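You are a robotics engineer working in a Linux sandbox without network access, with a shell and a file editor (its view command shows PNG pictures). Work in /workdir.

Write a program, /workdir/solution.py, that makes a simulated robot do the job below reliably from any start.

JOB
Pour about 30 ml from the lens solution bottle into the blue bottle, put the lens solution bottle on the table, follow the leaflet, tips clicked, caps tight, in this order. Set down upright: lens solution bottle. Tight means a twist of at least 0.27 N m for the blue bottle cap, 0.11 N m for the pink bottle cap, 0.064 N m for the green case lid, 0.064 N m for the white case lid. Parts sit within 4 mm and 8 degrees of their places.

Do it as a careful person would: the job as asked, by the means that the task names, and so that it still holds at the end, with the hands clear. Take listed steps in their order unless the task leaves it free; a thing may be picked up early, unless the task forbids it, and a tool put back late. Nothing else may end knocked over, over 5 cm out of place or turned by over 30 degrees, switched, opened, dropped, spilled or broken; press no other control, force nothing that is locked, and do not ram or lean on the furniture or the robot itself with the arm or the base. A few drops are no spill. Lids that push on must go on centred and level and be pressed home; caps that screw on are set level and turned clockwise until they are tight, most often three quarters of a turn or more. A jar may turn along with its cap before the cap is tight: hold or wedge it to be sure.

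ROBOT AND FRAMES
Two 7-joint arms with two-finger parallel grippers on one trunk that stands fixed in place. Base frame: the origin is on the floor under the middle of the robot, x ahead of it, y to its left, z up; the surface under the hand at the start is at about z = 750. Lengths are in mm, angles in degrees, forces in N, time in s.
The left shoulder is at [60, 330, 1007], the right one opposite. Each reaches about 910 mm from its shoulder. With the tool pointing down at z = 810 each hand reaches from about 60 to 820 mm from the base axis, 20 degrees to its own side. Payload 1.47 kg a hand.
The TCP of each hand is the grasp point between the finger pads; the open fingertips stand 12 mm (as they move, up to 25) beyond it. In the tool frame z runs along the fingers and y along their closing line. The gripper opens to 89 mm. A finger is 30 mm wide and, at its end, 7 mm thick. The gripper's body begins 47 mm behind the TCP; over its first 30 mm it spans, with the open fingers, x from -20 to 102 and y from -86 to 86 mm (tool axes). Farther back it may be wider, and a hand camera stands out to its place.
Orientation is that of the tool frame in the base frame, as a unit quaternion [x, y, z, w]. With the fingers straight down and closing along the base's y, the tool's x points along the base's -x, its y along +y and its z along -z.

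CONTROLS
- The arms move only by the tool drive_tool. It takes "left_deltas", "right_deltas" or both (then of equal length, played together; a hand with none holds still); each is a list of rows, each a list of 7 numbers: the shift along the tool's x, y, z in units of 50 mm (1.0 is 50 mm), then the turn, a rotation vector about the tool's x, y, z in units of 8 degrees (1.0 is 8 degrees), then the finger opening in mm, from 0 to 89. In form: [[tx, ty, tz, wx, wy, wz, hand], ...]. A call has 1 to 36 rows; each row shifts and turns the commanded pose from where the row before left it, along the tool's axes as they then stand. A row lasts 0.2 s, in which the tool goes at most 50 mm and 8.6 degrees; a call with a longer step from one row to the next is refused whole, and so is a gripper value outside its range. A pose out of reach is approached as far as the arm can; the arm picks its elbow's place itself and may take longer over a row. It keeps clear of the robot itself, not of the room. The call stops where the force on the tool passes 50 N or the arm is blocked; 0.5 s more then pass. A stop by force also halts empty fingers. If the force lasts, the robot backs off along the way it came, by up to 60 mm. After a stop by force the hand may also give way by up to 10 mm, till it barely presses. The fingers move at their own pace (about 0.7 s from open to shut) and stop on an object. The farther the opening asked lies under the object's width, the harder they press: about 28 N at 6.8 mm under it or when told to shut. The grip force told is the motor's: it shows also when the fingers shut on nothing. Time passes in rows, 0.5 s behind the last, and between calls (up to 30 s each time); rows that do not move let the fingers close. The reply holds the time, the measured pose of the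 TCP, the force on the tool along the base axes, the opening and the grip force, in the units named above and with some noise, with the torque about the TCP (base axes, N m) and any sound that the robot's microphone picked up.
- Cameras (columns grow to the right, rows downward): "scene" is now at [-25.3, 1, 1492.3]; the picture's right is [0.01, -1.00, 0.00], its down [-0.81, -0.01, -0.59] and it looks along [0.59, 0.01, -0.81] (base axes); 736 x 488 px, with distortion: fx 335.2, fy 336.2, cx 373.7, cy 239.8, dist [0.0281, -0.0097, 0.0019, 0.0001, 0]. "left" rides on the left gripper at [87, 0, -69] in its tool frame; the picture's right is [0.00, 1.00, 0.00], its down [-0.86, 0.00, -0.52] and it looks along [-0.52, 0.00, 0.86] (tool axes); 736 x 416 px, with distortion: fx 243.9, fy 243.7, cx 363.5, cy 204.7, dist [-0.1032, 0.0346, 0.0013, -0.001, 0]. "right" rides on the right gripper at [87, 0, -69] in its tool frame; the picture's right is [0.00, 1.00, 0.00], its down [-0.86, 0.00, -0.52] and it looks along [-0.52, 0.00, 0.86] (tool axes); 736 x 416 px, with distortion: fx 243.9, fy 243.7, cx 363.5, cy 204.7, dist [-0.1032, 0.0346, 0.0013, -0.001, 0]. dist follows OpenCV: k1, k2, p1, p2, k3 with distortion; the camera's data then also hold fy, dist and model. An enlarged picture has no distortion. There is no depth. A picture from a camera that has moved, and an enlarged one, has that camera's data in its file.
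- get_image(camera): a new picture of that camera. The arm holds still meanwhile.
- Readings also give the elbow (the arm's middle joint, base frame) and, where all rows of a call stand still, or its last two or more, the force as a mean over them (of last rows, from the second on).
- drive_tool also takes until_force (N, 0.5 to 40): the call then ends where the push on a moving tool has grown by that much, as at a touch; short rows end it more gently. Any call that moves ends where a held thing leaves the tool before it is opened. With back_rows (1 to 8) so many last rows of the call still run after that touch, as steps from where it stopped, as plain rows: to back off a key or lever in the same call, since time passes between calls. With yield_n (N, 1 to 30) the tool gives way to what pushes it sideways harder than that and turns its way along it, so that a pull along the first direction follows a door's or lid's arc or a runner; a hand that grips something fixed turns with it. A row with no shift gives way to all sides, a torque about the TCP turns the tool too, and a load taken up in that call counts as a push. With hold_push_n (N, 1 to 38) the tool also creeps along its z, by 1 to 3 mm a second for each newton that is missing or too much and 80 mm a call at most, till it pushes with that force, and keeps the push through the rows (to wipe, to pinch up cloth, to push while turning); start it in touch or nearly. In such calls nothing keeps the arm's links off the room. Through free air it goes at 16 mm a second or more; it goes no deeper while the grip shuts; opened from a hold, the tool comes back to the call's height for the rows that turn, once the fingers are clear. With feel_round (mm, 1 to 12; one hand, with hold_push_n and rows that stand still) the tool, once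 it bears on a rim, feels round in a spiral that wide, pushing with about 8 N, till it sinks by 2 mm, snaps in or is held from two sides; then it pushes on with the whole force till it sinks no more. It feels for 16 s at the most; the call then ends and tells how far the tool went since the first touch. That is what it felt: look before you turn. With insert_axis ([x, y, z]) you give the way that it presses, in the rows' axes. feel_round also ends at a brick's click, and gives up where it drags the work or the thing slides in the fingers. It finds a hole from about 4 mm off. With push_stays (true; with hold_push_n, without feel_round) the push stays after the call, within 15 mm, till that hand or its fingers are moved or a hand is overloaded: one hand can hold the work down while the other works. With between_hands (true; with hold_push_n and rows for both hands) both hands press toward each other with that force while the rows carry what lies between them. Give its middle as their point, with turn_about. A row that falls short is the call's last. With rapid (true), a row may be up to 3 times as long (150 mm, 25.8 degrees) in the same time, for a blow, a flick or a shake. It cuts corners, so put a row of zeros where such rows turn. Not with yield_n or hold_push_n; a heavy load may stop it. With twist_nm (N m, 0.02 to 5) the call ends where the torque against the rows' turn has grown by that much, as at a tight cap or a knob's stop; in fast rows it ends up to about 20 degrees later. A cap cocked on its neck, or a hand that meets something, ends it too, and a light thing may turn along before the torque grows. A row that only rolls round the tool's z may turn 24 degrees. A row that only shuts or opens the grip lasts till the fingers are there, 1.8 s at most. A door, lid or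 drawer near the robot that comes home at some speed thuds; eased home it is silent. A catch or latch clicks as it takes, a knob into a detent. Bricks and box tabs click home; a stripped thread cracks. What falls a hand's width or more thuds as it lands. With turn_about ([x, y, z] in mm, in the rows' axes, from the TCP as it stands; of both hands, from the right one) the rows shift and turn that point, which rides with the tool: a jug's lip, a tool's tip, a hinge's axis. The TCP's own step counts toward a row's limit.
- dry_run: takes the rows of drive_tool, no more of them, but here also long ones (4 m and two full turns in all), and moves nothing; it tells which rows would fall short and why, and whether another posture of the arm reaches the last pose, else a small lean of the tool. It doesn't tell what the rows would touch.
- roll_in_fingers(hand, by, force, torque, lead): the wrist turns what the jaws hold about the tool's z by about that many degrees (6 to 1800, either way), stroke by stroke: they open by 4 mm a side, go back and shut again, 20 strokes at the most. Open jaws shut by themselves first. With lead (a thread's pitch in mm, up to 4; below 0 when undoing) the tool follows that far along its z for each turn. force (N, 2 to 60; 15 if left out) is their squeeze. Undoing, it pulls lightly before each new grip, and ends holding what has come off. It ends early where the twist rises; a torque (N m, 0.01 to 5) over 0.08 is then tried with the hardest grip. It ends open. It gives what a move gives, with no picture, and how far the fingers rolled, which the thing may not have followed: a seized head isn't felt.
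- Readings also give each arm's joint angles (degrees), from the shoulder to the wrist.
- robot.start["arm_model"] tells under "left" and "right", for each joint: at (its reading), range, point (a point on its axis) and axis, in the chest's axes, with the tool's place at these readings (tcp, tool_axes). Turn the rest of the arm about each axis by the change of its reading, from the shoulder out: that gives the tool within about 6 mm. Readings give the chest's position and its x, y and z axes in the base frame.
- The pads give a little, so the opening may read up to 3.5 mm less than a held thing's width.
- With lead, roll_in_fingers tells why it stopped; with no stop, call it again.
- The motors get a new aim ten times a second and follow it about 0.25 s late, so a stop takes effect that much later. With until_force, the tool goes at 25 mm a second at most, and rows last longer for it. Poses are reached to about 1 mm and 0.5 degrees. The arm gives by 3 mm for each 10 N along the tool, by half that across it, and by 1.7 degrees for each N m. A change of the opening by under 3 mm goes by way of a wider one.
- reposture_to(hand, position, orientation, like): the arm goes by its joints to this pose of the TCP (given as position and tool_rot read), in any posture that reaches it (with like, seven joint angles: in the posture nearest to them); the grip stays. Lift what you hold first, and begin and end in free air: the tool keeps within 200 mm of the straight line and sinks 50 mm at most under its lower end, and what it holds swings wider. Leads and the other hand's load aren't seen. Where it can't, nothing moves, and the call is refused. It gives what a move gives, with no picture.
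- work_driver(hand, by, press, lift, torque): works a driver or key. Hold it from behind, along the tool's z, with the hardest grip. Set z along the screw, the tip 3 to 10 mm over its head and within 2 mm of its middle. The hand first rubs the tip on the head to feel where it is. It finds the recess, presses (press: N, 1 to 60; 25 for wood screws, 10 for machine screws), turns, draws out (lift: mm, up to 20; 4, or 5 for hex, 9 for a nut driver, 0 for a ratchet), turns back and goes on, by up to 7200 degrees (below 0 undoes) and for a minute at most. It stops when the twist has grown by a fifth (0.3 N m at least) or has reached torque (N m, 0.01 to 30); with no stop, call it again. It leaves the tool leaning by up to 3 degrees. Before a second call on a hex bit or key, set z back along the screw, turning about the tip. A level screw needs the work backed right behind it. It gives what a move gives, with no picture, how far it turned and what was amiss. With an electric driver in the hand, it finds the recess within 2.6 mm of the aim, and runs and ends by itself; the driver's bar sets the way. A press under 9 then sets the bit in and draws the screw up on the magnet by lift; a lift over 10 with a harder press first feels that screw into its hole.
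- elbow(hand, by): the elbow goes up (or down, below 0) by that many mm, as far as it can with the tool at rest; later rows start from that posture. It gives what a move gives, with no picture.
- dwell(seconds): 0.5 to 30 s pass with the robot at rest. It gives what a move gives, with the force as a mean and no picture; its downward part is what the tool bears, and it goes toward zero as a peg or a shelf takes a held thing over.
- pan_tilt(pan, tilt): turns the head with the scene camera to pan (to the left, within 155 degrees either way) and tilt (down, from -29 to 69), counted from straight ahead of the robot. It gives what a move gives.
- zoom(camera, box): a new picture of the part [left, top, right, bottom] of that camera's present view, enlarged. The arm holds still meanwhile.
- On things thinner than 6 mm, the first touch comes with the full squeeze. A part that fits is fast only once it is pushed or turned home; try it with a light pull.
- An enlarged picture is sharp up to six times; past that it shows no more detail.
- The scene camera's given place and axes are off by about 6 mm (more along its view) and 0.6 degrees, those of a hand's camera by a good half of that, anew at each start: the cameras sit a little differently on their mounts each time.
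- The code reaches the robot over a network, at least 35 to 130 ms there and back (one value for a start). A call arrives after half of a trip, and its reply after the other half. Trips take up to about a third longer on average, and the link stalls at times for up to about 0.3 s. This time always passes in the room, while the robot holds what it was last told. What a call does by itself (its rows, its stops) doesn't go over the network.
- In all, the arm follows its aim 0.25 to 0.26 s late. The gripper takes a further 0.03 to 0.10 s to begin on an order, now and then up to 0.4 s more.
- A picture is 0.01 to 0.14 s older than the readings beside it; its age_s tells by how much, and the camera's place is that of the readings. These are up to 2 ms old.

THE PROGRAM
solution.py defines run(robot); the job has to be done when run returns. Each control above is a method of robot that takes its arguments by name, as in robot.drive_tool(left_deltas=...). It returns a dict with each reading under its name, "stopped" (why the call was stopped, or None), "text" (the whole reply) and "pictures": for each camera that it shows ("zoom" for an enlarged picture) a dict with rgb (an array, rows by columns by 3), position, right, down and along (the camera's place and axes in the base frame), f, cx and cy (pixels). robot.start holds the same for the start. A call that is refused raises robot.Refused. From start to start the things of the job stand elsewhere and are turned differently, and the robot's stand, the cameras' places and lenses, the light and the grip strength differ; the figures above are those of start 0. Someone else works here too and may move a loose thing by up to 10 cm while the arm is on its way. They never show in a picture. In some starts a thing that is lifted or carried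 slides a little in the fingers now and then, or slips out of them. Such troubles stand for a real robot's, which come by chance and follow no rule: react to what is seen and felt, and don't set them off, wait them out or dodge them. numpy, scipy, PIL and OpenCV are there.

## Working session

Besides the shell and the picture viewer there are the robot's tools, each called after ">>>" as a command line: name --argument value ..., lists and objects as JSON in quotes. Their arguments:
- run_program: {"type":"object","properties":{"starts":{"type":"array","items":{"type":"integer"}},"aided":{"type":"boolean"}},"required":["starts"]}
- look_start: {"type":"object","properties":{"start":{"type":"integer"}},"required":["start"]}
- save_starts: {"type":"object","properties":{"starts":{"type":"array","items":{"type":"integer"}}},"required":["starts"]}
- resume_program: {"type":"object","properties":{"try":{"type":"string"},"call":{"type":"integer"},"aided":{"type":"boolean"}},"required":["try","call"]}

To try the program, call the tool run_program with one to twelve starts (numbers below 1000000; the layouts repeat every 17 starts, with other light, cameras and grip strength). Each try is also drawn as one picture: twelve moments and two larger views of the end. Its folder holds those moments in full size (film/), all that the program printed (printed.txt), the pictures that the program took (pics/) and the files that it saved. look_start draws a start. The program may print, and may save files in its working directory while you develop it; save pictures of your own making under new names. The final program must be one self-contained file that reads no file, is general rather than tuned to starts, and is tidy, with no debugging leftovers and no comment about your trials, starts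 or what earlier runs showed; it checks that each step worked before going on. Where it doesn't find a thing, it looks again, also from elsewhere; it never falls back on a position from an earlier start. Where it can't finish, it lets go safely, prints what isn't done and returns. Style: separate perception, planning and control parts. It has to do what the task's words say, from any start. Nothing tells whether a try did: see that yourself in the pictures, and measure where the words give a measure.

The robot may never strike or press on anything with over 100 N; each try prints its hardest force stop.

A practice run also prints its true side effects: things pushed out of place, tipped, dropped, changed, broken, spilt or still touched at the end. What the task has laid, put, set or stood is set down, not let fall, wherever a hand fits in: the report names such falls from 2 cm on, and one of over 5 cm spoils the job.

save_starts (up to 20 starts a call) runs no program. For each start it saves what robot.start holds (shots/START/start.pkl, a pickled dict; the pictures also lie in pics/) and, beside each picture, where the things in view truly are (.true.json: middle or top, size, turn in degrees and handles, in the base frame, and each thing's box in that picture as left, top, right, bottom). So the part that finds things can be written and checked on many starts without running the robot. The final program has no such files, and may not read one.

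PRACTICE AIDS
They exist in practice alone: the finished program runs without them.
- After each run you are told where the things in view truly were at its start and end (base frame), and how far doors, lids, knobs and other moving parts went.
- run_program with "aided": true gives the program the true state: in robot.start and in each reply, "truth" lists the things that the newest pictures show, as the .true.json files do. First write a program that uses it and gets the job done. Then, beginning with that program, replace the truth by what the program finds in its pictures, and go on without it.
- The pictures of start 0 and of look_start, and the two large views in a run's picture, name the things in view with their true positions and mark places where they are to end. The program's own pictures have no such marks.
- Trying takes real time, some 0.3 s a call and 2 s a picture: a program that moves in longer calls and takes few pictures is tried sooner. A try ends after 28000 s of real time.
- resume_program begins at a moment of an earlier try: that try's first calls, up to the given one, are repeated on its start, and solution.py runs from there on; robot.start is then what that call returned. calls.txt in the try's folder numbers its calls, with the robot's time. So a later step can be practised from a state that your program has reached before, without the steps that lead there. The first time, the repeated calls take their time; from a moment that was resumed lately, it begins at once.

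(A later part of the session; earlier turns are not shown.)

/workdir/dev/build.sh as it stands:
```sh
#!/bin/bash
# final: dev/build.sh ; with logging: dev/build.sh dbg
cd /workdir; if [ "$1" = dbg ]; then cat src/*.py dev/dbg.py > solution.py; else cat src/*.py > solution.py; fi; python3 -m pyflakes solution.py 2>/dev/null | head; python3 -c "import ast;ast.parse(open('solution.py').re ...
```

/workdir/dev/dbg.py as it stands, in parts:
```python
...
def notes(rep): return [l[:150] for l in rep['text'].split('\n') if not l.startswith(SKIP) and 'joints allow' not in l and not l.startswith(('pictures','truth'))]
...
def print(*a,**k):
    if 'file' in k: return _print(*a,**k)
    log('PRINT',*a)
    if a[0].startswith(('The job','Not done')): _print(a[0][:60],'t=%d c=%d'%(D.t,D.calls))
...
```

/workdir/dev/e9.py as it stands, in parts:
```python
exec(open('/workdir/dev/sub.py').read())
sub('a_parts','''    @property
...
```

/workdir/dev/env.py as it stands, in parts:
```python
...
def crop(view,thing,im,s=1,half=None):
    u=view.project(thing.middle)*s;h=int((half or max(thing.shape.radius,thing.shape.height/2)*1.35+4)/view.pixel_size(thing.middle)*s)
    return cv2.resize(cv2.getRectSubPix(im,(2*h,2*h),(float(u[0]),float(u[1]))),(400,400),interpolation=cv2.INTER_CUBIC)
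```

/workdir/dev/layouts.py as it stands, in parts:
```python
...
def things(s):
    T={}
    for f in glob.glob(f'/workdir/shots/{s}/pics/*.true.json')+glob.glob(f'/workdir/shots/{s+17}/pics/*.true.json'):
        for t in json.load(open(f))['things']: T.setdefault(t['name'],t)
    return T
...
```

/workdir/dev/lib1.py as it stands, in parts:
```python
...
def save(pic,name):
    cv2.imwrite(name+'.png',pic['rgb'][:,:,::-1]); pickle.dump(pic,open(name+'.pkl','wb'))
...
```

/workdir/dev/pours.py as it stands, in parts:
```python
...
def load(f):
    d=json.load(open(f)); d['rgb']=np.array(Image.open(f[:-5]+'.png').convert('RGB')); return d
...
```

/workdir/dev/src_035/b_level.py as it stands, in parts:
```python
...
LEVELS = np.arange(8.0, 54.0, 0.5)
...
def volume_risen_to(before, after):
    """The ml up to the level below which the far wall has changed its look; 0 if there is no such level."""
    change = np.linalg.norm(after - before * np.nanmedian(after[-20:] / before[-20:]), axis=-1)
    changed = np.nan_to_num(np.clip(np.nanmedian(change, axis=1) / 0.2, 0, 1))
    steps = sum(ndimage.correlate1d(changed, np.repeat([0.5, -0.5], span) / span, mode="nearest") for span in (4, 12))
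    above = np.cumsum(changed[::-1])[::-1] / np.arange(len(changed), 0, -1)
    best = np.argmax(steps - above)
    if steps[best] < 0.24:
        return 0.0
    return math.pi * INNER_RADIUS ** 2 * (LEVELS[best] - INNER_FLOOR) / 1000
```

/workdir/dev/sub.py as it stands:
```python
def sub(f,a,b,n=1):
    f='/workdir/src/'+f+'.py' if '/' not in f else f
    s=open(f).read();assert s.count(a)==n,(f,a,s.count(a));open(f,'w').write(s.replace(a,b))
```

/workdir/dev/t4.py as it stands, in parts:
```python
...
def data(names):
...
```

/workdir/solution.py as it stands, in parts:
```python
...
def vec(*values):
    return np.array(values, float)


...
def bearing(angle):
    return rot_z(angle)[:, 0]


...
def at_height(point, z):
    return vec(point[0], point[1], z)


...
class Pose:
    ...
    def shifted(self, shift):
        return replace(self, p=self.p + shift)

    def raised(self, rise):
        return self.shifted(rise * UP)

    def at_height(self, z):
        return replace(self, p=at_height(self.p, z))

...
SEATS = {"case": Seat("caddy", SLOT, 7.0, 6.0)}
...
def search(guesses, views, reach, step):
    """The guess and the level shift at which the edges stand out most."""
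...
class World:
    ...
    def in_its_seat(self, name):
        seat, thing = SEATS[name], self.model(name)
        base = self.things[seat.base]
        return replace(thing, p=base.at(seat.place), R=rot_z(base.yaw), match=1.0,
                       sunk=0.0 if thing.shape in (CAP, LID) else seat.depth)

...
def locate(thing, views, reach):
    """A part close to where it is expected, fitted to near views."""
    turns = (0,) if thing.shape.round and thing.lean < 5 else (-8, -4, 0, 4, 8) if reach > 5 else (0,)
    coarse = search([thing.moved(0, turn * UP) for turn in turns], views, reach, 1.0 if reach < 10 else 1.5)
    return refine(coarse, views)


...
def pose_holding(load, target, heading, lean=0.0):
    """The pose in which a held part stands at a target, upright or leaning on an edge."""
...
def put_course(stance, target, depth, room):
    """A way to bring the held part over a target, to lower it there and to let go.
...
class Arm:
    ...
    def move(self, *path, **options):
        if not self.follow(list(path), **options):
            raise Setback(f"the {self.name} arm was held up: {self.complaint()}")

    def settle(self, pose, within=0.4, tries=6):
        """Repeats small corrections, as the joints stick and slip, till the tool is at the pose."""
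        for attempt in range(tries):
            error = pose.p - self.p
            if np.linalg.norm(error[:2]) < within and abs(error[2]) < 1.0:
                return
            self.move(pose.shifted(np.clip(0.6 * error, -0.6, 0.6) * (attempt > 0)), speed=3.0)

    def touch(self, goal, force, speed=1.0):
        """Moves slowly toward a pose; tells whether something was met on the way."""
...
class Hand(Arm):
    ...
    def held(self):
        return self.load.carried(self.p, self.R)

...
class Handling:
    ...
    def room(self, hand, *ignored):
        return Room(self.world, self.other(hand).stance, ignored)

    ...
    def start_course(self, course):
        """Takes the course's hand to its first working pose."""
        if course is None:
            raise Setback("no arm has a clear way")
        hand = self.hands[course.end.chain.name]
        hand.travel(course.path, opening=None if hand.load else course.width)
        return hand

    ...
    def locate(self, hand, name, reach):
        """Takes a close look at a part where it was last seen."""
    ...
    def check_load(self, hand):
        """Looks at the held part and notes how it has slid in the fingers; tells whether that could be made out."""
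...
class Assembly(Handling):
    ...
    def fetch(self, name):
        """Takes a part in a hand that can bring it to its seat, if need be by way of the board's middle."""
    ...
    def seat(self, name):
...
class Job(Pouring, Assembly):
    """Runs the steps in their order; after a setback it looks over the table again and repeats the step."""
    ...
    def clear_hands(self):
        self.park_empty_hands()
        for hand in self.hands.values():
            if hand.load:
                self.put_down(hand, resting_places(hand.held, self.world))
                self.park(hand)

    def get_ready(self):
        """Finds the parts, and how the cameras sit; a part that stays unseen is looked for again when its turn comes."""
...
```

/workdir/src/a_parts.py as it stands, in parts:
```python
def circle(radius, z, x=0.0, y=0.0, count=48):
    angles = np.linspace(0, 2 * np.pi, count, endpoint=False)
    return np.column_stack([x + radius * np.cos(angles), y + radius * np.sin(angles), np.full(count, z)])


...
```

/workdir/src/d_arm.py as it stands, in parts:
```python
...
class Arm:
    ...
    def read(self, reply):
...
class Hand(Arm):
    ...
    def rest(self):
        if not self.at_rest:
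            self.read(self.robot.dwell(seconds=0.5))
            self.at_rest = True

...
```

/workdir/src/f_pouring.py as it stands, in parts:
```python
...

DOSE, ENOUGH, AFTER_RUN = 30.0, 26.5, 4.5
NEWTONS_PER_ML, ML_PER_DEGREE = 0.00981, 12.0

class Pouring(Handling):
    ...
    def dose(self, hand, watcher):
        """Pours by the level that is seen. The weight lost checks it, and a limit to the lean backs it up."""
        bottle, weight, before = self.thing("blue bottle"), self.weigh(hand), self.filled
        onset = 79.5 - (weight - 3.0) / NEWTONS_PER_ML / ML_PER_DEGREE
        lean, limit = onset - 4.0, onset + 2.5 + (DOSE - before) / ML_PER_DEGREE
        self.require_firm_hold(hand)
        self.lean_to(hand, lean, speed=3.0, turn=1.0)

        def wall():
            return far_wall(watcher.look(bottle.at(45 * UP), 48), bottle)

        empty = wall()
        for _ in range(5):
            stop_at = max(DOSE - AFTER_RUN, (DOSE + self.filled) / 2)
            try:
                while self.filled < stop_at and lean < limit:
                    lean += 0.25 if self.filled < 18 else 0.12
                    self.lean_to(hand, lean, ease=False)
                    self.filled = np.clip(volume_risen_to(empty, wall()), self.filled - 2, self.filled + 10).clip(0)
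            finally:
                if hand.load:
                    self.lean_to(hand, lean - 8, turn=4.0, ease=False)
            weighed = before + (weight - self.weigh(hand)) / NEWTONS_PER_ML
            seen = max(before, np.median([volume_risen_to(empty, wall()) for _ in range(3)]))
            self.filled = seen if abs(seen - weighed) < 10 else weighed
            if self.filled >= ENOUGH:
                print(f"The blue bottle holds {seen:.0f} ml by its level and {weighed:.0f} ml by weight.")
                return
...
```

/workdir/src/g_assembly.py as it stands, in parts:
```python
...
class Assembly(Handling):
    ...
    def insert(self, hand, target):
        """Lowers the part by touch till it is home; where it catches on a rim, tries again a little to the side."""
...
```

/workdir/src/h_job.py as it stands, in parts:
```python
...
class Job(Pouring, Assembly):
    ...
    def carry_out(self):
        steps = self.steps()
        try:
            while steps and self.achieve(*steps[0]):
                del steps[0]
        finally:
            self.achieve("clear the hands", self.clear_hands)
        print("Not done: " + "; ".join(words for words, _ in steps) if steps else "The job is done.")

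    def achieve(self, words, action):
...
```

```bash
cd /workdir; cat > dev/st.py <<'E'
import sys,pickle,os;sys.path.insert(0,'/workdir');import numpy as np,solution as S,cv2
from PIL import Image
R=pickle.load(open('/workdir/dev/pours.pk','rb'))
def base(r):
    n=[int(os.path.basename(f).split('_')[0]) for f in r['files']]
    gaps=np.diff(n);k=next(i for i in range(len(gaps)) if gaps[i]<=3 and gaps[i+1]<=3 and gaps[i+2]<=3 and gaps[i+3]<=3)
    return k
tiles=[]
for r in R:
    k=base(r);W=r['walls'][k:];b=W[0]
    ch=np.array([np.nanmedian(np.linalg.norm(a-b*np.nanmedian(a[-20:]/b[-20:]),axis=-1),axis=1) for a in W])[-28:]
    im=np.zeros((92,28));im[:,-len(ch):]=ch.T[::-1]
    im=cv2.applyColorMap(np.uint8(np.clip(np.nan_to_num(im)/0.25,0,1)*255),cv2.COLORMAP_INFERNO)[...,::-1]
    im=cv2.resize(im,(112,184),interpolation=cv2.INTER_NEAREST).copy()
    for i,w in enumerate(W[-28:]):
        v=S.volume_risen_to(b,w)
        if v: cv2.circle(im,(4*(28-len(ch)+i)+2,int(184-(v*1000/np.pi/16.8**2+1.7-8)*4)),1,(0,255,0),-1)
    cv2.putText(im,r['run'][1:].replace('_start',':'),(2,10),0,0.38,(255,255,255),1);tiles.append(np.pad(im,((2,2),(2,2),(0,0)),constant_values=128))
while len(tiles)%12: tiles.append(tiles[0]*0)
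Image.fromarray(np.vstack([np.hstack(tiles[i:i+12]) for i in range(0,len(tiles),12)])).save('/workdir/pics/t.png')
E
python3 dev/st.py 2>&1 | tail -3; python3 - <<'E'
from PIL import Image
ims=[Image.open(f'/workdir/runs/050_start678901/pics/{n}_zoom.png').rotate(180) for n in (183,243,252,256,260,277)]
w,h=ims[0].size;print(w,h)
ims=[i.crop((w//2-110,0,w//2+120,h)) for i in ims]
o=Image.new('RGB',(230*6,h))
for k,i in enumerate(ims): o.paste(i,(230*k,0))
o.save('/workdir/pics/t2.png')
E
```

```text
736 416
```

View /workdir/pics/t.png

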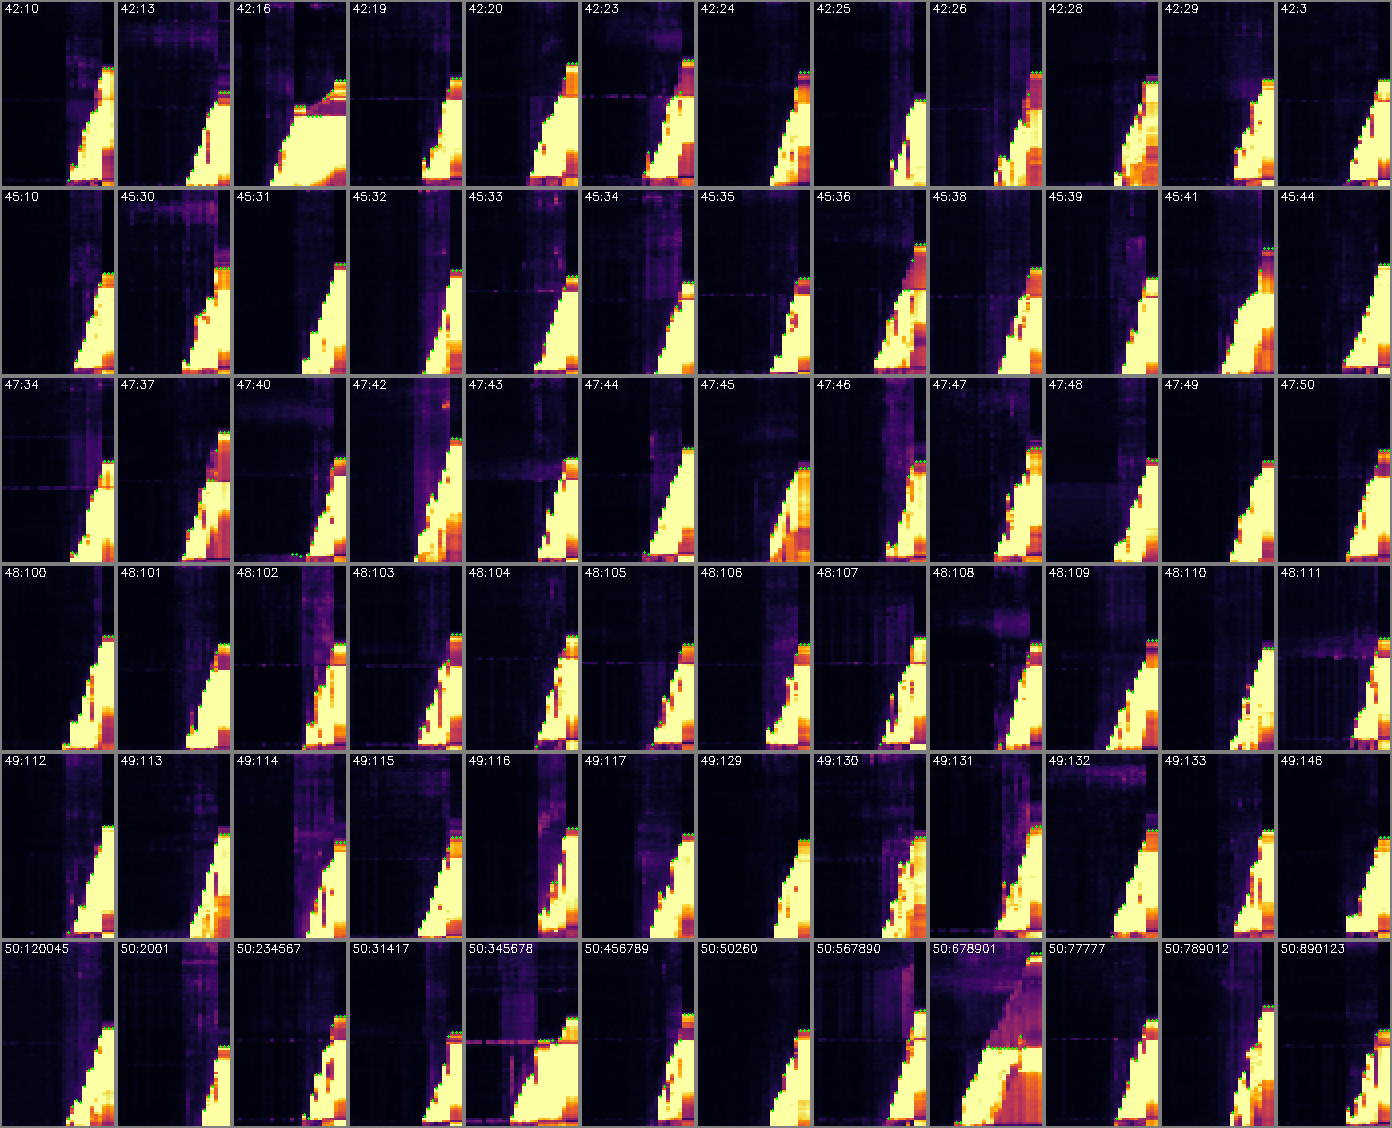

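View /workdir/pics/t2.png

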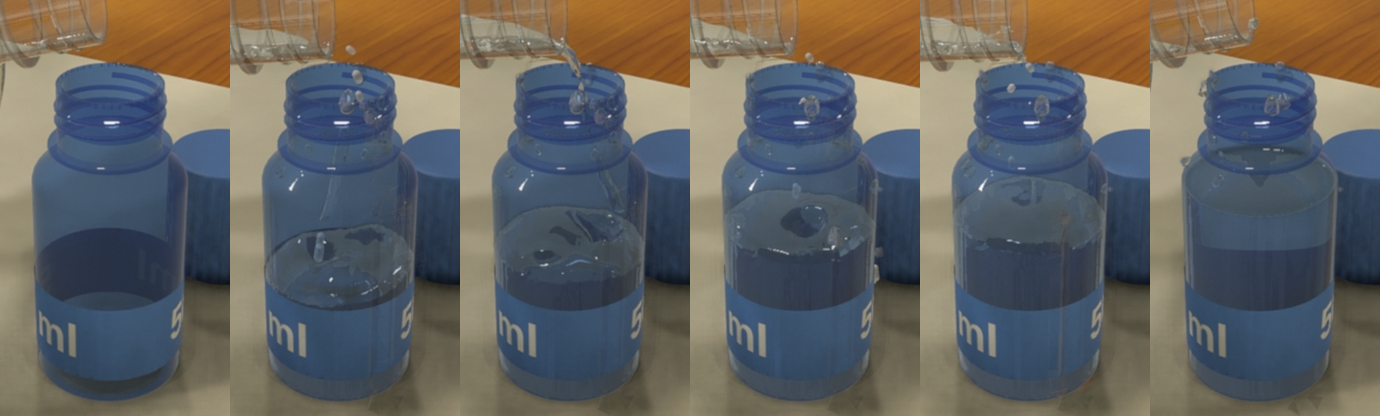

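```bash
cd /workdir; cat > dev/lv.py <<'E'
import sys,pickle,os,warnings;sys.path.insert(0,'/workdir');import numpy as np,solution as S,cv2
warnings.simplefilter('ignore')
R=pickle.load(open('/workdir/dev/pours.pk','rb'))
for r in R:
    n=[int(os.path.basename(f).split('_')[0]) for f in r['files']];g=np.diff(n)
    k=next(i for i in range(len(g)) if all(g[i:i+4]<=3));r['W']=r['walls'][k:];r['n']=n[k:]
    r['stop']=next(i for i in range(4,len(r['n'])-1) if r['n'][i+1]-r['n'][i]>5)
ml=lambda z:np.pi*16.8**2*(z-1.7)/1000
E
cat > dev/t40.py <<'E'
exec(open('/workdir/dev/lv.py').read())
D=[];inc=[];rest=[]
for r in R:
    W=r['W'];b=W[0];v=[S.volume_risen_to(b,w) for w in W];s=r['stop']
    fin=np.median(v[s+1:s+4]);rest.append(fin-v[s])
    band=(ml(S.LEVELS)>24.5)&(ml(S.LEVELS)<fin-2)
    if band.sum()>1: D.append((r['run'],np.nanmedian((W[s+2]-b)[band],axis=(0,1)),np.nanmedian(b[band],axis=(0,1))))
    first=next(i for i in range(len(v)) if v[i]>=13 and v[i+1]>=13);inc.append((s-first,round(v[first]),round(v[s]),round(fin)))
print(inc)
print('after-run',np.percentile(rest,[5,25,50,75,95]))
d=np.array([x[1] for x in D]);print(np.percentile(d,[0,10,50,90,100],axis=0).round(3));print(np.percentile([x[2] for x in D],[0,50,100],axis=0).round(2))
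for x in sorted(D,key=lambda x:np.linalg.norm(x[1]))[:8]: print(x[0],x[1].round(3))
E
python3 dev/t40.py
```

```text
[(5, 14, 30, 32), (4, 14, 24, 26), (-10, 14, 0, 0), (4, 14, 27, 30), (7, 14, 30, 33), (6, 13, 26, 34), (4, 14, 27, 31), (2, 15, 23, 25), (4, 15, 26, 31), (5, 15, 29, 29), (6, 14, 26, 29), (5, 14, 26, 29), (4, 13, 26, 28), (5, 18, 29, 29), (5, 15, 26, 30), (3, 14, 25, 29), (4, 15, 25, 27), (3, 16, 20, 26), (3, 14, 26, 27), (7, 13, 31, 34), (5, 14, 27, 29), (3, 15, 25, 27), (6, 18, 29, 34), (5, 14, 27, 30), (3, 17, 25, 28), (6, 13, 30, 34), (4, 13, 26, 29), (5, 18, 30, 33), (4, 17, 28, 29), (5, 15, 27, 31), (5, 14, 26, 26), (3, 14, 27, 28), (5, 21, 30, 31), (4, 13, 25, 28), (5, 16, 25, 28), (5, 14, 27, 30), (5, 14, 29, 31), (4, 15, 27, 29), (4, 18, 28, 29), (5, 15, 26, 31), (4, 18, 28, 31), (4, 18, 27, 29), (3, 15, 27, 29), (3, 21, 29, 30), (3, 17, 26, 29), (6, 14, 25, 30), (4, 17, 26, 28), (4, 14, 27, 30), (3, 18, 26, 30), (3, 16, 26, 29), (4, 14, 23, 27), (4, 14, 26, 28), (3, 18, 28, 30), (5, 16, 26, 29), (4, 14, 24, 27), (5, 14, 27, 28), (6, 18, 29, 30), (5, 13, 27, 30), (3, 15, 28, 30), (4, 15, 26, 28), (4, 14, 26, 27), (1, 14, 20, 23), (4, 17, 28, 30), (3, 14, 26, 26), (3, 15, 23, 25), (4, 14, 25, 30), (4, 13, 25, 27), (4, 13, 27, 31), (15, 14, 43, 44), (4, 15, 28, 29), (6, 13, 30, 32), (3, 18, 26, 27)]
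after-run [0.44334156 1.77336622 2.21670778 3.54673244 5.27576451]
[[-0.095 -0.171 -0.344]
 [-0.016 -0.063 -0.193]
 [ 0.051  0.06   0.056]
 [ 0.149  0.181  0.278]
 [ 0.186  0.252  0.373]]
[[0.23 0.28 0.39]
 [0.36 0.46 0.67]
 [0.5  0.72 1.11]]
042_start26 [ 0.038  0.008 -0.06 ]
050_start456789 [ 0.043  0.015 -0.063]
050_start234567 [ 0.053  0.023 -0.057]
045_start38 [ 0.044  0.011 -0.071]
047_start50 [ 0.032  0.002 -0.086]
042_start23 [ 0.05   0.011 -0.076]
048_start104 [ 0.074  0.039 -0.046]
050_start678901 [ 0.015 -0.016 -0.095]
```

```bash
cd /workdir; cat > dev/t41.py <<'E'
exec(open('/workdir/dev/lv.py').read())
from scipy import ndimage
def est(before,after,kind,scale,thr=0.24):
    d=after-before*np.nanmedian(after[-20:]/before[-20:])
    if kind=='norm': c=np.nanmedian(np.linalg.norm(d,axis=-1),axis=1)
    elif kind=='chroma': c=np.nanmedian(np.linalg.norm(d,axis=-1)+np.abs(d[...,0]-d[...,2]),axis=1)
    elif kind=='med': m=np.nanmedian(d,axis=1);c=np.linalg.norm(m,axis=-1)+np.abs(m[:,0]-m[:,2])
    elif kind=='both': m=np.nanmedian(d,axis=1);c=np.nanmedian(np.linalg.norm(d,axis=-1),axis=1)+np.abs(m[:,0]-m[:,2])
    ch=np.nan_to_num(np.clip(c/scale,0,1))
    steps=sum(ndimage.correlate1d(ch,np.repeat([0.5,-0.5],s)/s,mode='nearest') for s in (4,12))
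    above=np.cumsum(ch[::-1])[::-1]/np.arange(len(ch),0,-1)
    best=np.argmax(steps-above)
    return 0.0 if steps[best]<thr else ml(S.LEVELS[best])
V=[('norm',.2),('norm',.12),('norm',.1),('chroma',.2),('chroma',.25),('med',.2),('med',.15),('both',.2),('both',.25)]
E={v:[np.array([est(r['W'][0],w,*v) for w in r['W']]) for r in R] for v in V}
for v in V:
    hi=[];lo=[];rs=[]
    for i,r in enumerate(R):
        if r['run']=='042_start16': continue
        ref=np.median([E[u][i] for u in V],axis=0);s=r['stop']
        e=E[v][i];fin=np.median(ref[s+1:s+4])
        env=np.minimum.accumulate(np.where(ref[:s+1]>0,ref[:s+1],np.where(np.maximum.accumulate(ref[:s+1])>12,99,0))[::-1])[::-1]
        for j in range(s+1):
            if e[j]>max(env[j],8)+5 and e[j]>14: hi.append((r['run'][4:],j-s,round(e[j]),round(env[j])))
            if ref[j]>15 and e[j]<ref[j]-4: lo.append((r['run'][4:],j-s))
        rs.append(np.median(e[s+1:s+4])-fin)
    print(v,'hi',len(hi),hi[:7],'lo',len(lo),'rest',np.round(np.percentile(rs,[0,50,100]),1))
i=[r['run'] for r in R].index('050_start678901')
for v in V: print(v,np.round(E[v][i][-22:]).astype(int))
E
python3 dev/t41.py
```

```text
('norm', 0.2) hi 1 [('start107', -5, 18, 13)] lo 17 rest [-1.3  0.   0. ]
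('norm', 0.12) hi 13 [('start107', -5, 18, 13), ('start112', -7, 15, 10), ('start116', -6, 33, 11), ('start116', -5, 34, 12), ('start345678', -27, 25, 0), ('start345678', -20, 25, 0), ('start345678', -17, 25, 0)] lo 2 rest [-0.4  0.   4.4]
('norm', 0.1) hi 19 [('start107', -5, 18, 13), ('start108', -6, 14, 0), ('start112', -7, 15, 10), ('start114', -9, 30, 0), ('start116', -6, 33, 11), ('start116', -5, 34, 12), ('start116', -4, 34, 12)] lo 2 rest [0.  0.  4.4]
('chroma', 0.2) hi 10 [('start32', -2, 24, 17), ('start46', -1, 31, 24), ('start107', -5, 18, 13), ('start114', -9, 30, 0), ('start114', -7, 30, 0), ('start114', -5, 30, 12), ('start116', -5, 34, 12)] lo 4 rest [0.  0.  0.4]
('chroma', 0.25) hi 2 [('start107', -5, 18, 13), ('start567890', -1, 41, 28)] lo 5 rest [-0.4  0.   0.4]
('med', 0.2) hi 11 [('start32', -2, 24, 17), ('start102', -4, 38, 18), ('start102', -3, 38, 20), ('start102', -2, 38, 20), ('start102', -1, 38, 24), ('start107', -5, 18, 13), ('start112', -7, 15, 10)] lo 4 rest [-0.4  0.   1.8]
('med', 0.15) hi 39 [('start10', -6, 25, 10), ('start32', -5, 24, 10), ('start32', -4, 24, 11), ('start32', -2, 24, 17), ('start34', -8, 37, 0), ('start34', -1, 36, 21), ('start34', 0, 34, 25)] lo 2 rest [0.  0.  1.8]
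('both', 0.2) hi 9 [('start32', -2, 24, 17), ('start107', -5, 18, 13), ('start112', -7, 15, 10), ('start114', -9, 30, 0), ('start116', -5, 34, 12), ('start116', -2, 26, 21), ('start117', -9, 24, 0)] lo 3 rest [0.  0.  0.4]
('both', 0.25) hi 1 [('start107', -5, 18, 13)] lo 4 rest [-0.4  0.   0. ]
('norm', 0.2) [ 6  6 12 14 16 17 20 22 23 23 23 23 23 23 23 23 26 23 43 44 44 44]
('norm', 0.12) [ 6  6 12 14 16 17 20 23 25 27 27 29 30 33 35  0 38  0 43 44 44 44]
('norm', 0.1) [ 6  6 12 14 16 17 20 23 25 27 27 29 30 33 35 38 38  0 43 44 44 44]
('chroma', 0.2) [ 6  6 12 14 16 17 20 23 25 27 27 29 30 33 35 36 38 41 43 44 44 44]
('chroma', 0.25) [ 6  6 12 14 16 17 20 23 25 27 27 29 29 33 35  0 38  0 43 44 44 44]
('med', 0.2) [ 6  6 12 14 16 17 20 23 25 27 27 29 29 33 35 36 38 41 43 44 44 44]
('med', 0.15) [ 6  6 12 14 16 17 20 23 25 27 27 29 29 33 35 36 38 41 43 44 44 44]
('both', 0.2) [ 6  6 12 14 16 17 20 23 25 27 27 29 29 33 35 36 38 41 43 44 44 44]
('both', 0.25) [ 6  6 12 14 16 17 20 22 25 27 27 29 29 33 35 36 38 41 43 44 44 44]
```

```bash
cd /workdir; python3 - <<'E'
exec(open('/workdir/dev/sub.py').read())
sub('b_level','''    """The ml up to the level below which the far wall has changed its look; 0 if there is no such level."""
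    change = np.linalg.norm(after - before * np.nanmedian(after[-20:] / before[-20:]), axis=-1)
    changed = np.nan_to_num(np.clip(np.nanmedian(change, axis=1) / 0.2, 0, 1))
''','''    """The ml up to the level below which the far wall has changed its look; 0 if there is no such level.

    Above the label the liquid may hardly change the brightness, but it makes the blue greyer.
    """
    change = after - before * np.nanmedian(after[-20:] / before[-20:])
    red, _, blue = np.nanmedian(change, axis=1).T
    strength = np.nanmedian(np.linalg.norm(change, axis=-1), axis=1) + np.abs(red - blue)
    changed = np.nan_to_num(np.clip(strength / 0.25, 0, 1))
''')
sub('f_pouring','''DOSE, ENOUGH, AFTER_RUN = 30.0, 26.5, 4.5
''','''DOSE, ENOUGH, TOO_MUCH = 30.0, 26.5, 36.0
AFTER_RUN, LEAST_RISE = 4.5, 1.2
''')
sub('f_pouring','''        """Pours by the level that is seen. The weight lost checks it, and a limit to the lean backs it up."""''',
'''        """Pours by the level that is seen; the weight lost checks it.

        Should the level be lost from view, a least rise for each step of a running flow and a limit to the lean stop it.
        """''')
sub('f_pouring','''            stop_at = max(DOSE - AFTER_RUN, (DOSE + self.filled) / 2)
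''','''            running_at, stop_at = max(DOSE / 2, self.filled + 2), max(DOSE - AFTER_RUN, (DOSE + self.filled) / 2)
''')
sub('f_pouring','''                    self.filled = np.clip(volume_risen_to(empty, wall()), self.filled - 2, self.filled + 10).clip(0)
''','''                    least = self.filled + LEAST_RISE if self.filled >= running_at else max(self.filled - 2, 0.0)
                    self.filled = np.clip(volume_risen_to(empty, wall()), least, self.filled + 10)
''')
sub('h_job','''        print("Not done: " + "; ".join(words for words, _ in steps) if steps else "The job is done.")
''','''        undone = [words for words, _ in steps]
        if self.filled > TOO_MUCH:
            undone.insert(0, f"keep to about 30 ml in the blue bottle, which holds {self.filled:.0f} ml")
        print("Not done: " + "; ".join(undone) if undone else "The job is done.")
''')
E
bash dev/build.sh; cat > dev/t42.py <<'E'
exec(open('/workdir/dev/lv.py').read())
out=[]
for r in R:
    v=[S.volume_risen_to(r['W'][0],w) for w in r['W']];f=0;s=r['stop']
    for j in range(1,s+1):
        least=f+1.2 if f>=15 else max(f-2,0);f=np.clip(v[j],least,f+10)
        if f>=25.5: break
    out.append((j-s,round(f),round(np.median(v[s+1:s+4]))))
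print([o for o in out if o[0]],[o for o in out if o[1]<25.5])
E
python3 dev/t42.py; grep -n "insert\|miss" dev/dbg.py | cut -c1-250; awk '/take pink bottle/{c++} c==1' runs/047_start46/log.txt | head -32 | cut -c1-170; awk '/take blue bottle/{c++} c>=1' runs/047_start49/log.txt | head -28 | cut -c1-170
```

```text
[(-1, 27, 32), (-1, 26, 33), (-1, 28, 34), (-2, 26, 34), (-2, 27, 34), (-1, 26, 33), (-1, 27, 31), (-9, 27, 44)] [(0, 24, 26), (0, 0, 0), (0, 23, 25), (0, 25, 29), (0, 25, 27), (0, 24, 26), (0, 25, 28), (0, 25, 28), (0, 25, 28), (0, 25, 30), (0, 24, 27), (0, 24, 27), (0, 20, 23), (0, 23, 25), (0, 25, 27)]
71:wrap_fn(Assembly,'insert',lambda r,s,h,t:log('  inserted',h.held.p-t.p))
 481 c270 take pink bottle right h-0 t0 cost 0.0
 487 c274  v64 see pink bottle m0.80 at [ 537.44 -341.6   796.  ] err [0.44 0.4  0.  ] lean 0/0 moved 3.3
 492 c276   touch False short [ 1.56  1.4  -0.25] F [-0.6 -0.6  0.1]
 493 c278  v65 see pink bottle m0.79 at [ 537.7  -341.11  796.  ] err [0.7  0.89 0.  ] lean 0/0 moved 0.6
 496 c281   grip 34.7 28.2 [ 0.23 -0.3   0.84]
 505 c289  v67 see caddy m0.89 at [426.5  -84.36 771.89] err [ 0.5   0.64 -0.11] lean 0/0 yaw -0.6 moved 0.3
 505 c290  v68 load pink bottle True m0.70/0.79 s-0.2 true [-1.09  0.44 -0.2 ] lean 0/0 w 34.7
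 509 c291   touch False short [ 0.32  0.4  -0.19] F [ 0.2 -0.6 -0.1]
 516 c298   touch True short [0.02 0.2  1.41] F [ 0.3 -0.7 -0.5]
 517 c300  v69 load pink bottle True m0.60/0.79 s-0.0 true [-0.9   0.18 -0.21] lean 0/0 w 34.7
 520 c302   touch False short [-0.08 -0.4   0.21] F [-0.6  0.1 -1.2]
 525 c306   touch True short [1.62 0.7  2.11] F [0.8 0.3 0.3]
 526 c308  v70 load pink bottle True m0.58/0.79 s-0.0 true [-1.11  0.11  0.3 ] lean 0/1 w 34.7
 528 c310   touch False short [0.32 1.1  0.71] F [0.  0.1 0.2]
 533 c314   touch True short [1.02 0.1  2.21] F [2.2 1.  0.9]
 534 c316  v71 load pink bottle True m0.59/0.79 s-0.0 true [-0.81 -0.02  0.6 ] lean 0/0 w 34.7
 537 c318   touch False short [ 1.12  0.2  -0.19] F [ 0.3 -1.1 -0.5]
 541 c321   touch True short [-0.58 -1.    1.51] F [-1.1  0.6  0. ]
 542 c323  v72 load pink bottle True m0.58/0.79 s-0.0 true [-1.28  0.26 -0.1 ] lean 0/0 w 34.7
 545 c325   touch False short [-0.38  0.1  -0.39] F [ 0.5 -0.4 -0.1]
 551 c331   touch True short [-0.38  0.9   3.51] F [-0.3  0.5  0. ]
 552 c333  v73 load pink bottle True m0.53/0.79 s-0.0 true [-1.16 -0.02 -0.  ] lean 0/0 w 34.7
 555 c335   touch False short [ 0.72 -0.3   0.61] F [-0.6  0.2 -0.5]
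 562 c342   touch True short [-0.78  1.    3.21] F [1.3 0.8 0.4]
 563 c344  v74 load pink bottle True m0.56/0.79 s-0.0 true [-0.81 -0.37 -0.4 ] lean 0/0 w 34.7
 566 c346   touch False short [-0.68  0.6   0.31] F [-0.2  0.   0.6]
 573 c353   touch True short [-0.38  0.1   1.71] F [-0.6 -0.1  0.1]
 574 c355  v75 load pink bottle True m0.52/0.79 s-0.1 true [-1.19 -0.17  0.2 ] lean 0/1 w 34.7
 578 c357    SETBACK in insert the pink bottle does not go in
 578 c357 PRINT Could not seat the pink bottle at attempt 1: the pink bottle does not go in
 597 c372 survey caddy 3/0.50 blue cap 3/0.45 blue tip 4/0.68 white lid 1/1.00 pink tip 0/0.50 pink cap 4/0.40 green lid 2/0.54 case 4/0.41 lens bottle 4/0.39 blue bottle
 597 c372 put_down pink bottle
 422 c237 take blue bottle right h-60 t0 cost 0.2
 428 c241  v59 see blue bottle m0.83 at [ 331.7  -195.83  796.  ] err [-0.3   0.17  0.  ] lean 0/0 moved 0.8
 433 c243   touch False short [-0.4   0.23  0.75] F [-0.6  0.  -0.9]
 434 c245  v60 see blue bottle m0.80 at [ 331.84 -196.23  796.  ] err [-0.16 -0.23  0.  ] lean 0/0 moved 0.4
 437 c248   grip 36.1 27.5 [ 0.12 -0.29  0.15]
 446 c256  v62 see caddy m0.94 at [381.18 -66.07 771.55] err [ 1.18  0.93 -0.45] lean 0/0 yaw 1.0 moved 1.5
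 446 c257  v63 load blue bottle True m0.69/0.82 s-0.1 true [-1.34  0.08  0.2 ] lean 0/0 w 36.1
 449 c258   touch False short [-0.42 -0.18 -0.25] F [ 0.1 -0.3 -0.6]
 453 c260   touch False short [-0.02 -0.08  1.95] F [ 0.1 -0.4  1.8]
 454 c261   touch True short [-0.02 -0.98 29.55] F [ 0.  -0.7  1.5]
 456 c263  v64 load blue bottle True m0.59/0.82 s0.1 true [-0.95 -0.22 -0.5 ] lean 0/2 w 36.1
 458 c265   touch False short [-0.32 -0.08  0.65] F [-0.1  0.6 -0.4]
 461 c267   touch True short [ 0.48 -0.58  2.95] F [ 0.3 -1.3  0.4]
 462 c269  v65 load blue bottle True m0.71/0.82 s0.0 true [-0.52 -0.14 -0.2 ] lean 0/2 w 36.1
 465 c271   touch False short [ 0.48 -0.38 -0.05] F [ 0.6  0.5 -0.8]
 472 c278   touch True short [-0.32 -0.28  2.55] F [ 0.2 -0.1  0.3]
 473 c280  v66 load blue bottle True m0.61/0.82 s0.1 true [-0.49  0.46 -0.4 ] lean 0/1 w 36.1
 475 c282   touch False short [-0.42 -0.88  0.05] F [-0.5 -0.1 -0.9]
 479 c285   touch True short [0.58 0.22 2.55] F [ 0.8 -0.5  0. ]
 480 c287  v67 load blue bottle True m0.73/0.82 s0.0 true [-1.2   0.12 -0.  ] lean 0/1 w 36.1
 483 c289   touch False short [0.18 0.32 0.05] F [ 0.3  0.  -0.4]
 486 c291   touch True short [-0.42 -0.98  3.45] F [-0.1 -1.2 -0.5]
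 487 c293  v68 load blue bottle True m0.68/0.82 s0.1 true [-1.22  0.17 -0.4 ] lean 0/1 w 36.1
 490 c295   touch False short [ 0.08 -0.38  0.15] F [0.3 0.2 0.7]
 494 c297   touch True short [-0.22 -0.28  1.75] F [-0.3  0.4  0.7]
 495 c299  v69 load blue bottle True m0.54/0.82 s0.1 true [-0.91  0.51 -0.19] lean 0/2 w 36.1
 497 c301   touch False short [-0.52  0.22 -0.55] F [ 0.4  0.5 -0.1]
 501 c304   touch True short [ 0.38 -0.98  3.75] F [0.3 0.1 0.2]
```

```bash
cd /workdir; cat > dev/t43.py <<'E'
import glob,re,sys
for run in sys.argv[1:]:
    out=[]
    for d in sorted(glob.glob(f'runs/{run}_*')):
        cur=None
        for l in open(d+'/log.txt'):
            m=re.search(r'take (blue|pink) bottle',l)
            if m: cur=[];continue
            if cur is None: continue
            if 'put_down' in l or ' take ' in l: cur=None;continue
            m=re.search(r'touch True short \[\s*(\S+)\s+(\S+)\s+([-\d.]+)\s*\] F \[\s*(\S+)\s+(\S+)\s+([-\d.]+)',l)
            if m: cur.append('%.1f'%float(m.group(3)))
            if 'inserted' in l or 'SETBACK in insert' in l:
                out.append(d.split('start')[1]+':'+','.join(cur)+('X' if 'SETBACK' in l else ''));cur=None
    print(run,' '.join(out))
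E
python3 dev/t43.py 038 042 045 047; diff <(sed -n '/def insert/,/does not go in/p' runs/042_start10/solution.py) <(sed -n '/def insert/,/does not go in/p' solution.py); grep -n 'bottle"\] = Seat' runs/042_start10/solution.py runs/045_start34/solution.py
```

```text
038 
042 10:29.3,10.0 13:9.9 13:9.7 16:29.0,29.3,28.7,29.0,28.6,28.8,9.7 16:9.4 19:9.5 19:9.6 20:9.2 20:9.4 23:29.9,10.2 23:10.0 24:10.2 24:9.7 25:9.4 25:28.9,29.1,9.6 26:10.1 26:9.9 28:9.5 28:9.4 29:9.9 29:9.9 3:9.6 3:9.9
045 10:9.6 10:9.7 30:9.8 30:9.6 31:9.7 31:9.6 32:9.6 32:9.9 33:9.9 33:9.5 35:29.7,29.8,30.4,9.9 35:9.8 36:9.5 36:9.2 38:29.4,9.7 38:9.9 39:9.6 39:9.4 41:10.1 41:10.1 44:29.8,29.6,28.9,29.1,28.1,27.6,27.4,13.2,12.4,29.3,30.5,30.0,11.5 44:9.4
047 34:9.8 34:9.9 37:10.0 37:10.3 40:9.7 40:26.0,10.4 42:1.2,9.5 42:10.0 43:9.7 43:9.6 44:9.6 44:9.5 45:9.9 45:10.0 46:9.8 46:1.4,2.1,2.2,1.5,3.5,3.2,1.7X 46:1.5,9.6 47:10.4 47:10.2 48:9.7 48:9.9 49:29.6,3.0,2.5,2.5,3.5,1.8,3.8X 49:9.7 49:9.8 50:10.0 50:30.5,10.3
4,5c4,5
<         for _ in range(TRIES_AT_A_SEAT):
<             pose = pose_holding(hand.load, target, hand.aim.heading).shifted(likely_opening(misses))
---
>         for _ in range(seat.tries):
>             pose = pose_holding(hand.load, target, hand.aim.heading).shifted(likely_opening(misses, seat.play))
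9c9,10
<                 hand.touch(pose.raised(-4 - 0.8 * seat.push), seat.push, speed=1.5)
---
>                 if not (target.shape is BOTTLE and hand.touch(entry.raised(-8), 3.0, speed=0.8)):
>                     hand.touch(pose.raised(-4 - 0.8 * seat.push), seat.push, speed=1.5)
10a12
>                 print(f"The {target.name} has clicked.")
runs/042_start10/solution.py:236:    SEATS[f"{colour} bottle"] = Seat("caddy", well, 24.0, 7.0)
runs/045_start34/solution.py:236:    SEATS[f"{colour} bottle"] = Seat("caddy", well, 24.0, 7.0)
```

```bash
cd /workdir
cat > dev/x50.py <<'E'


def run(robot):
    J=Job(robot);J.get_ready();name='pink bottle';seat=SEATS[name];hand=J.fetch(name)
    J.start_course(put_course(hand.stance,J.world.in_its_seat(name),seat.depth,J.room(hand)));top=hand.aim
    rng=np.random.default_rng(1)
    def tr(n): return next((t for t in robot.get_image(camera=hand.name)['truth'] if t['name']==n),None)
    for k in range(18):
        J.locate(hand,'caddy',12);J.check_load(hand);target=J.world.in_its_seat(name);c0=J.world.things['caddy'].p
        e=(1.2,1.8,2.5)[k%3]*bearing(rng.uniform(0,360));radius=(1.0,1.6)[k//3%2]
        pose=pose_holding(hand.load,target,hand.aim.heading).shifted(e);entry=pose.raised(seat.depth+2.5)
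        hand.touch(entry.raised(2),4.0,speed=4.0);hand.settle(entry);notes=[]
        for j in range(4):
            if not hand.touch(entry.raised(-9),3.0,speed=0.8): break
            d=hand.held.p[2]-target.p[2]-24;pushed=hand.aim.raised(-1.2);r=radius*(1+0.4*j)
            hand.move(pushed,*(pushed.shifted(p) for p in circle(r,0,count=8)),pushed.shifted(vec(r,0,0)),pushed,ease=False)
            notes.append('d%.1f F%s'%(d,np.round(hand.force,0)))
        else: notes.append('STUCK')
        if 'STUCK' not in notes: hand.touch(pose.raised(-9.6),7.0,speed=1.5)
        end=hand.held.p[2]-target.p[2];b=tr('pink bottle')
        hand.move(hand.aim.at_height(entry.p[2]+5),speed=5.0);hand.move(top,speed=10.0)
        c1=J.locate(hand,'caddy',12).p
        print(k,'e',np.round(e[:2],1),'r',radius,*notes,'end %.1f'%end,'caddy',np.round((c1-c0)[:2],1),'tilt',b and b['tilt'])
    J.clear_hands()
E
cat src/*.py dev/x50.py > solution.py
```

```text
(no output)
```

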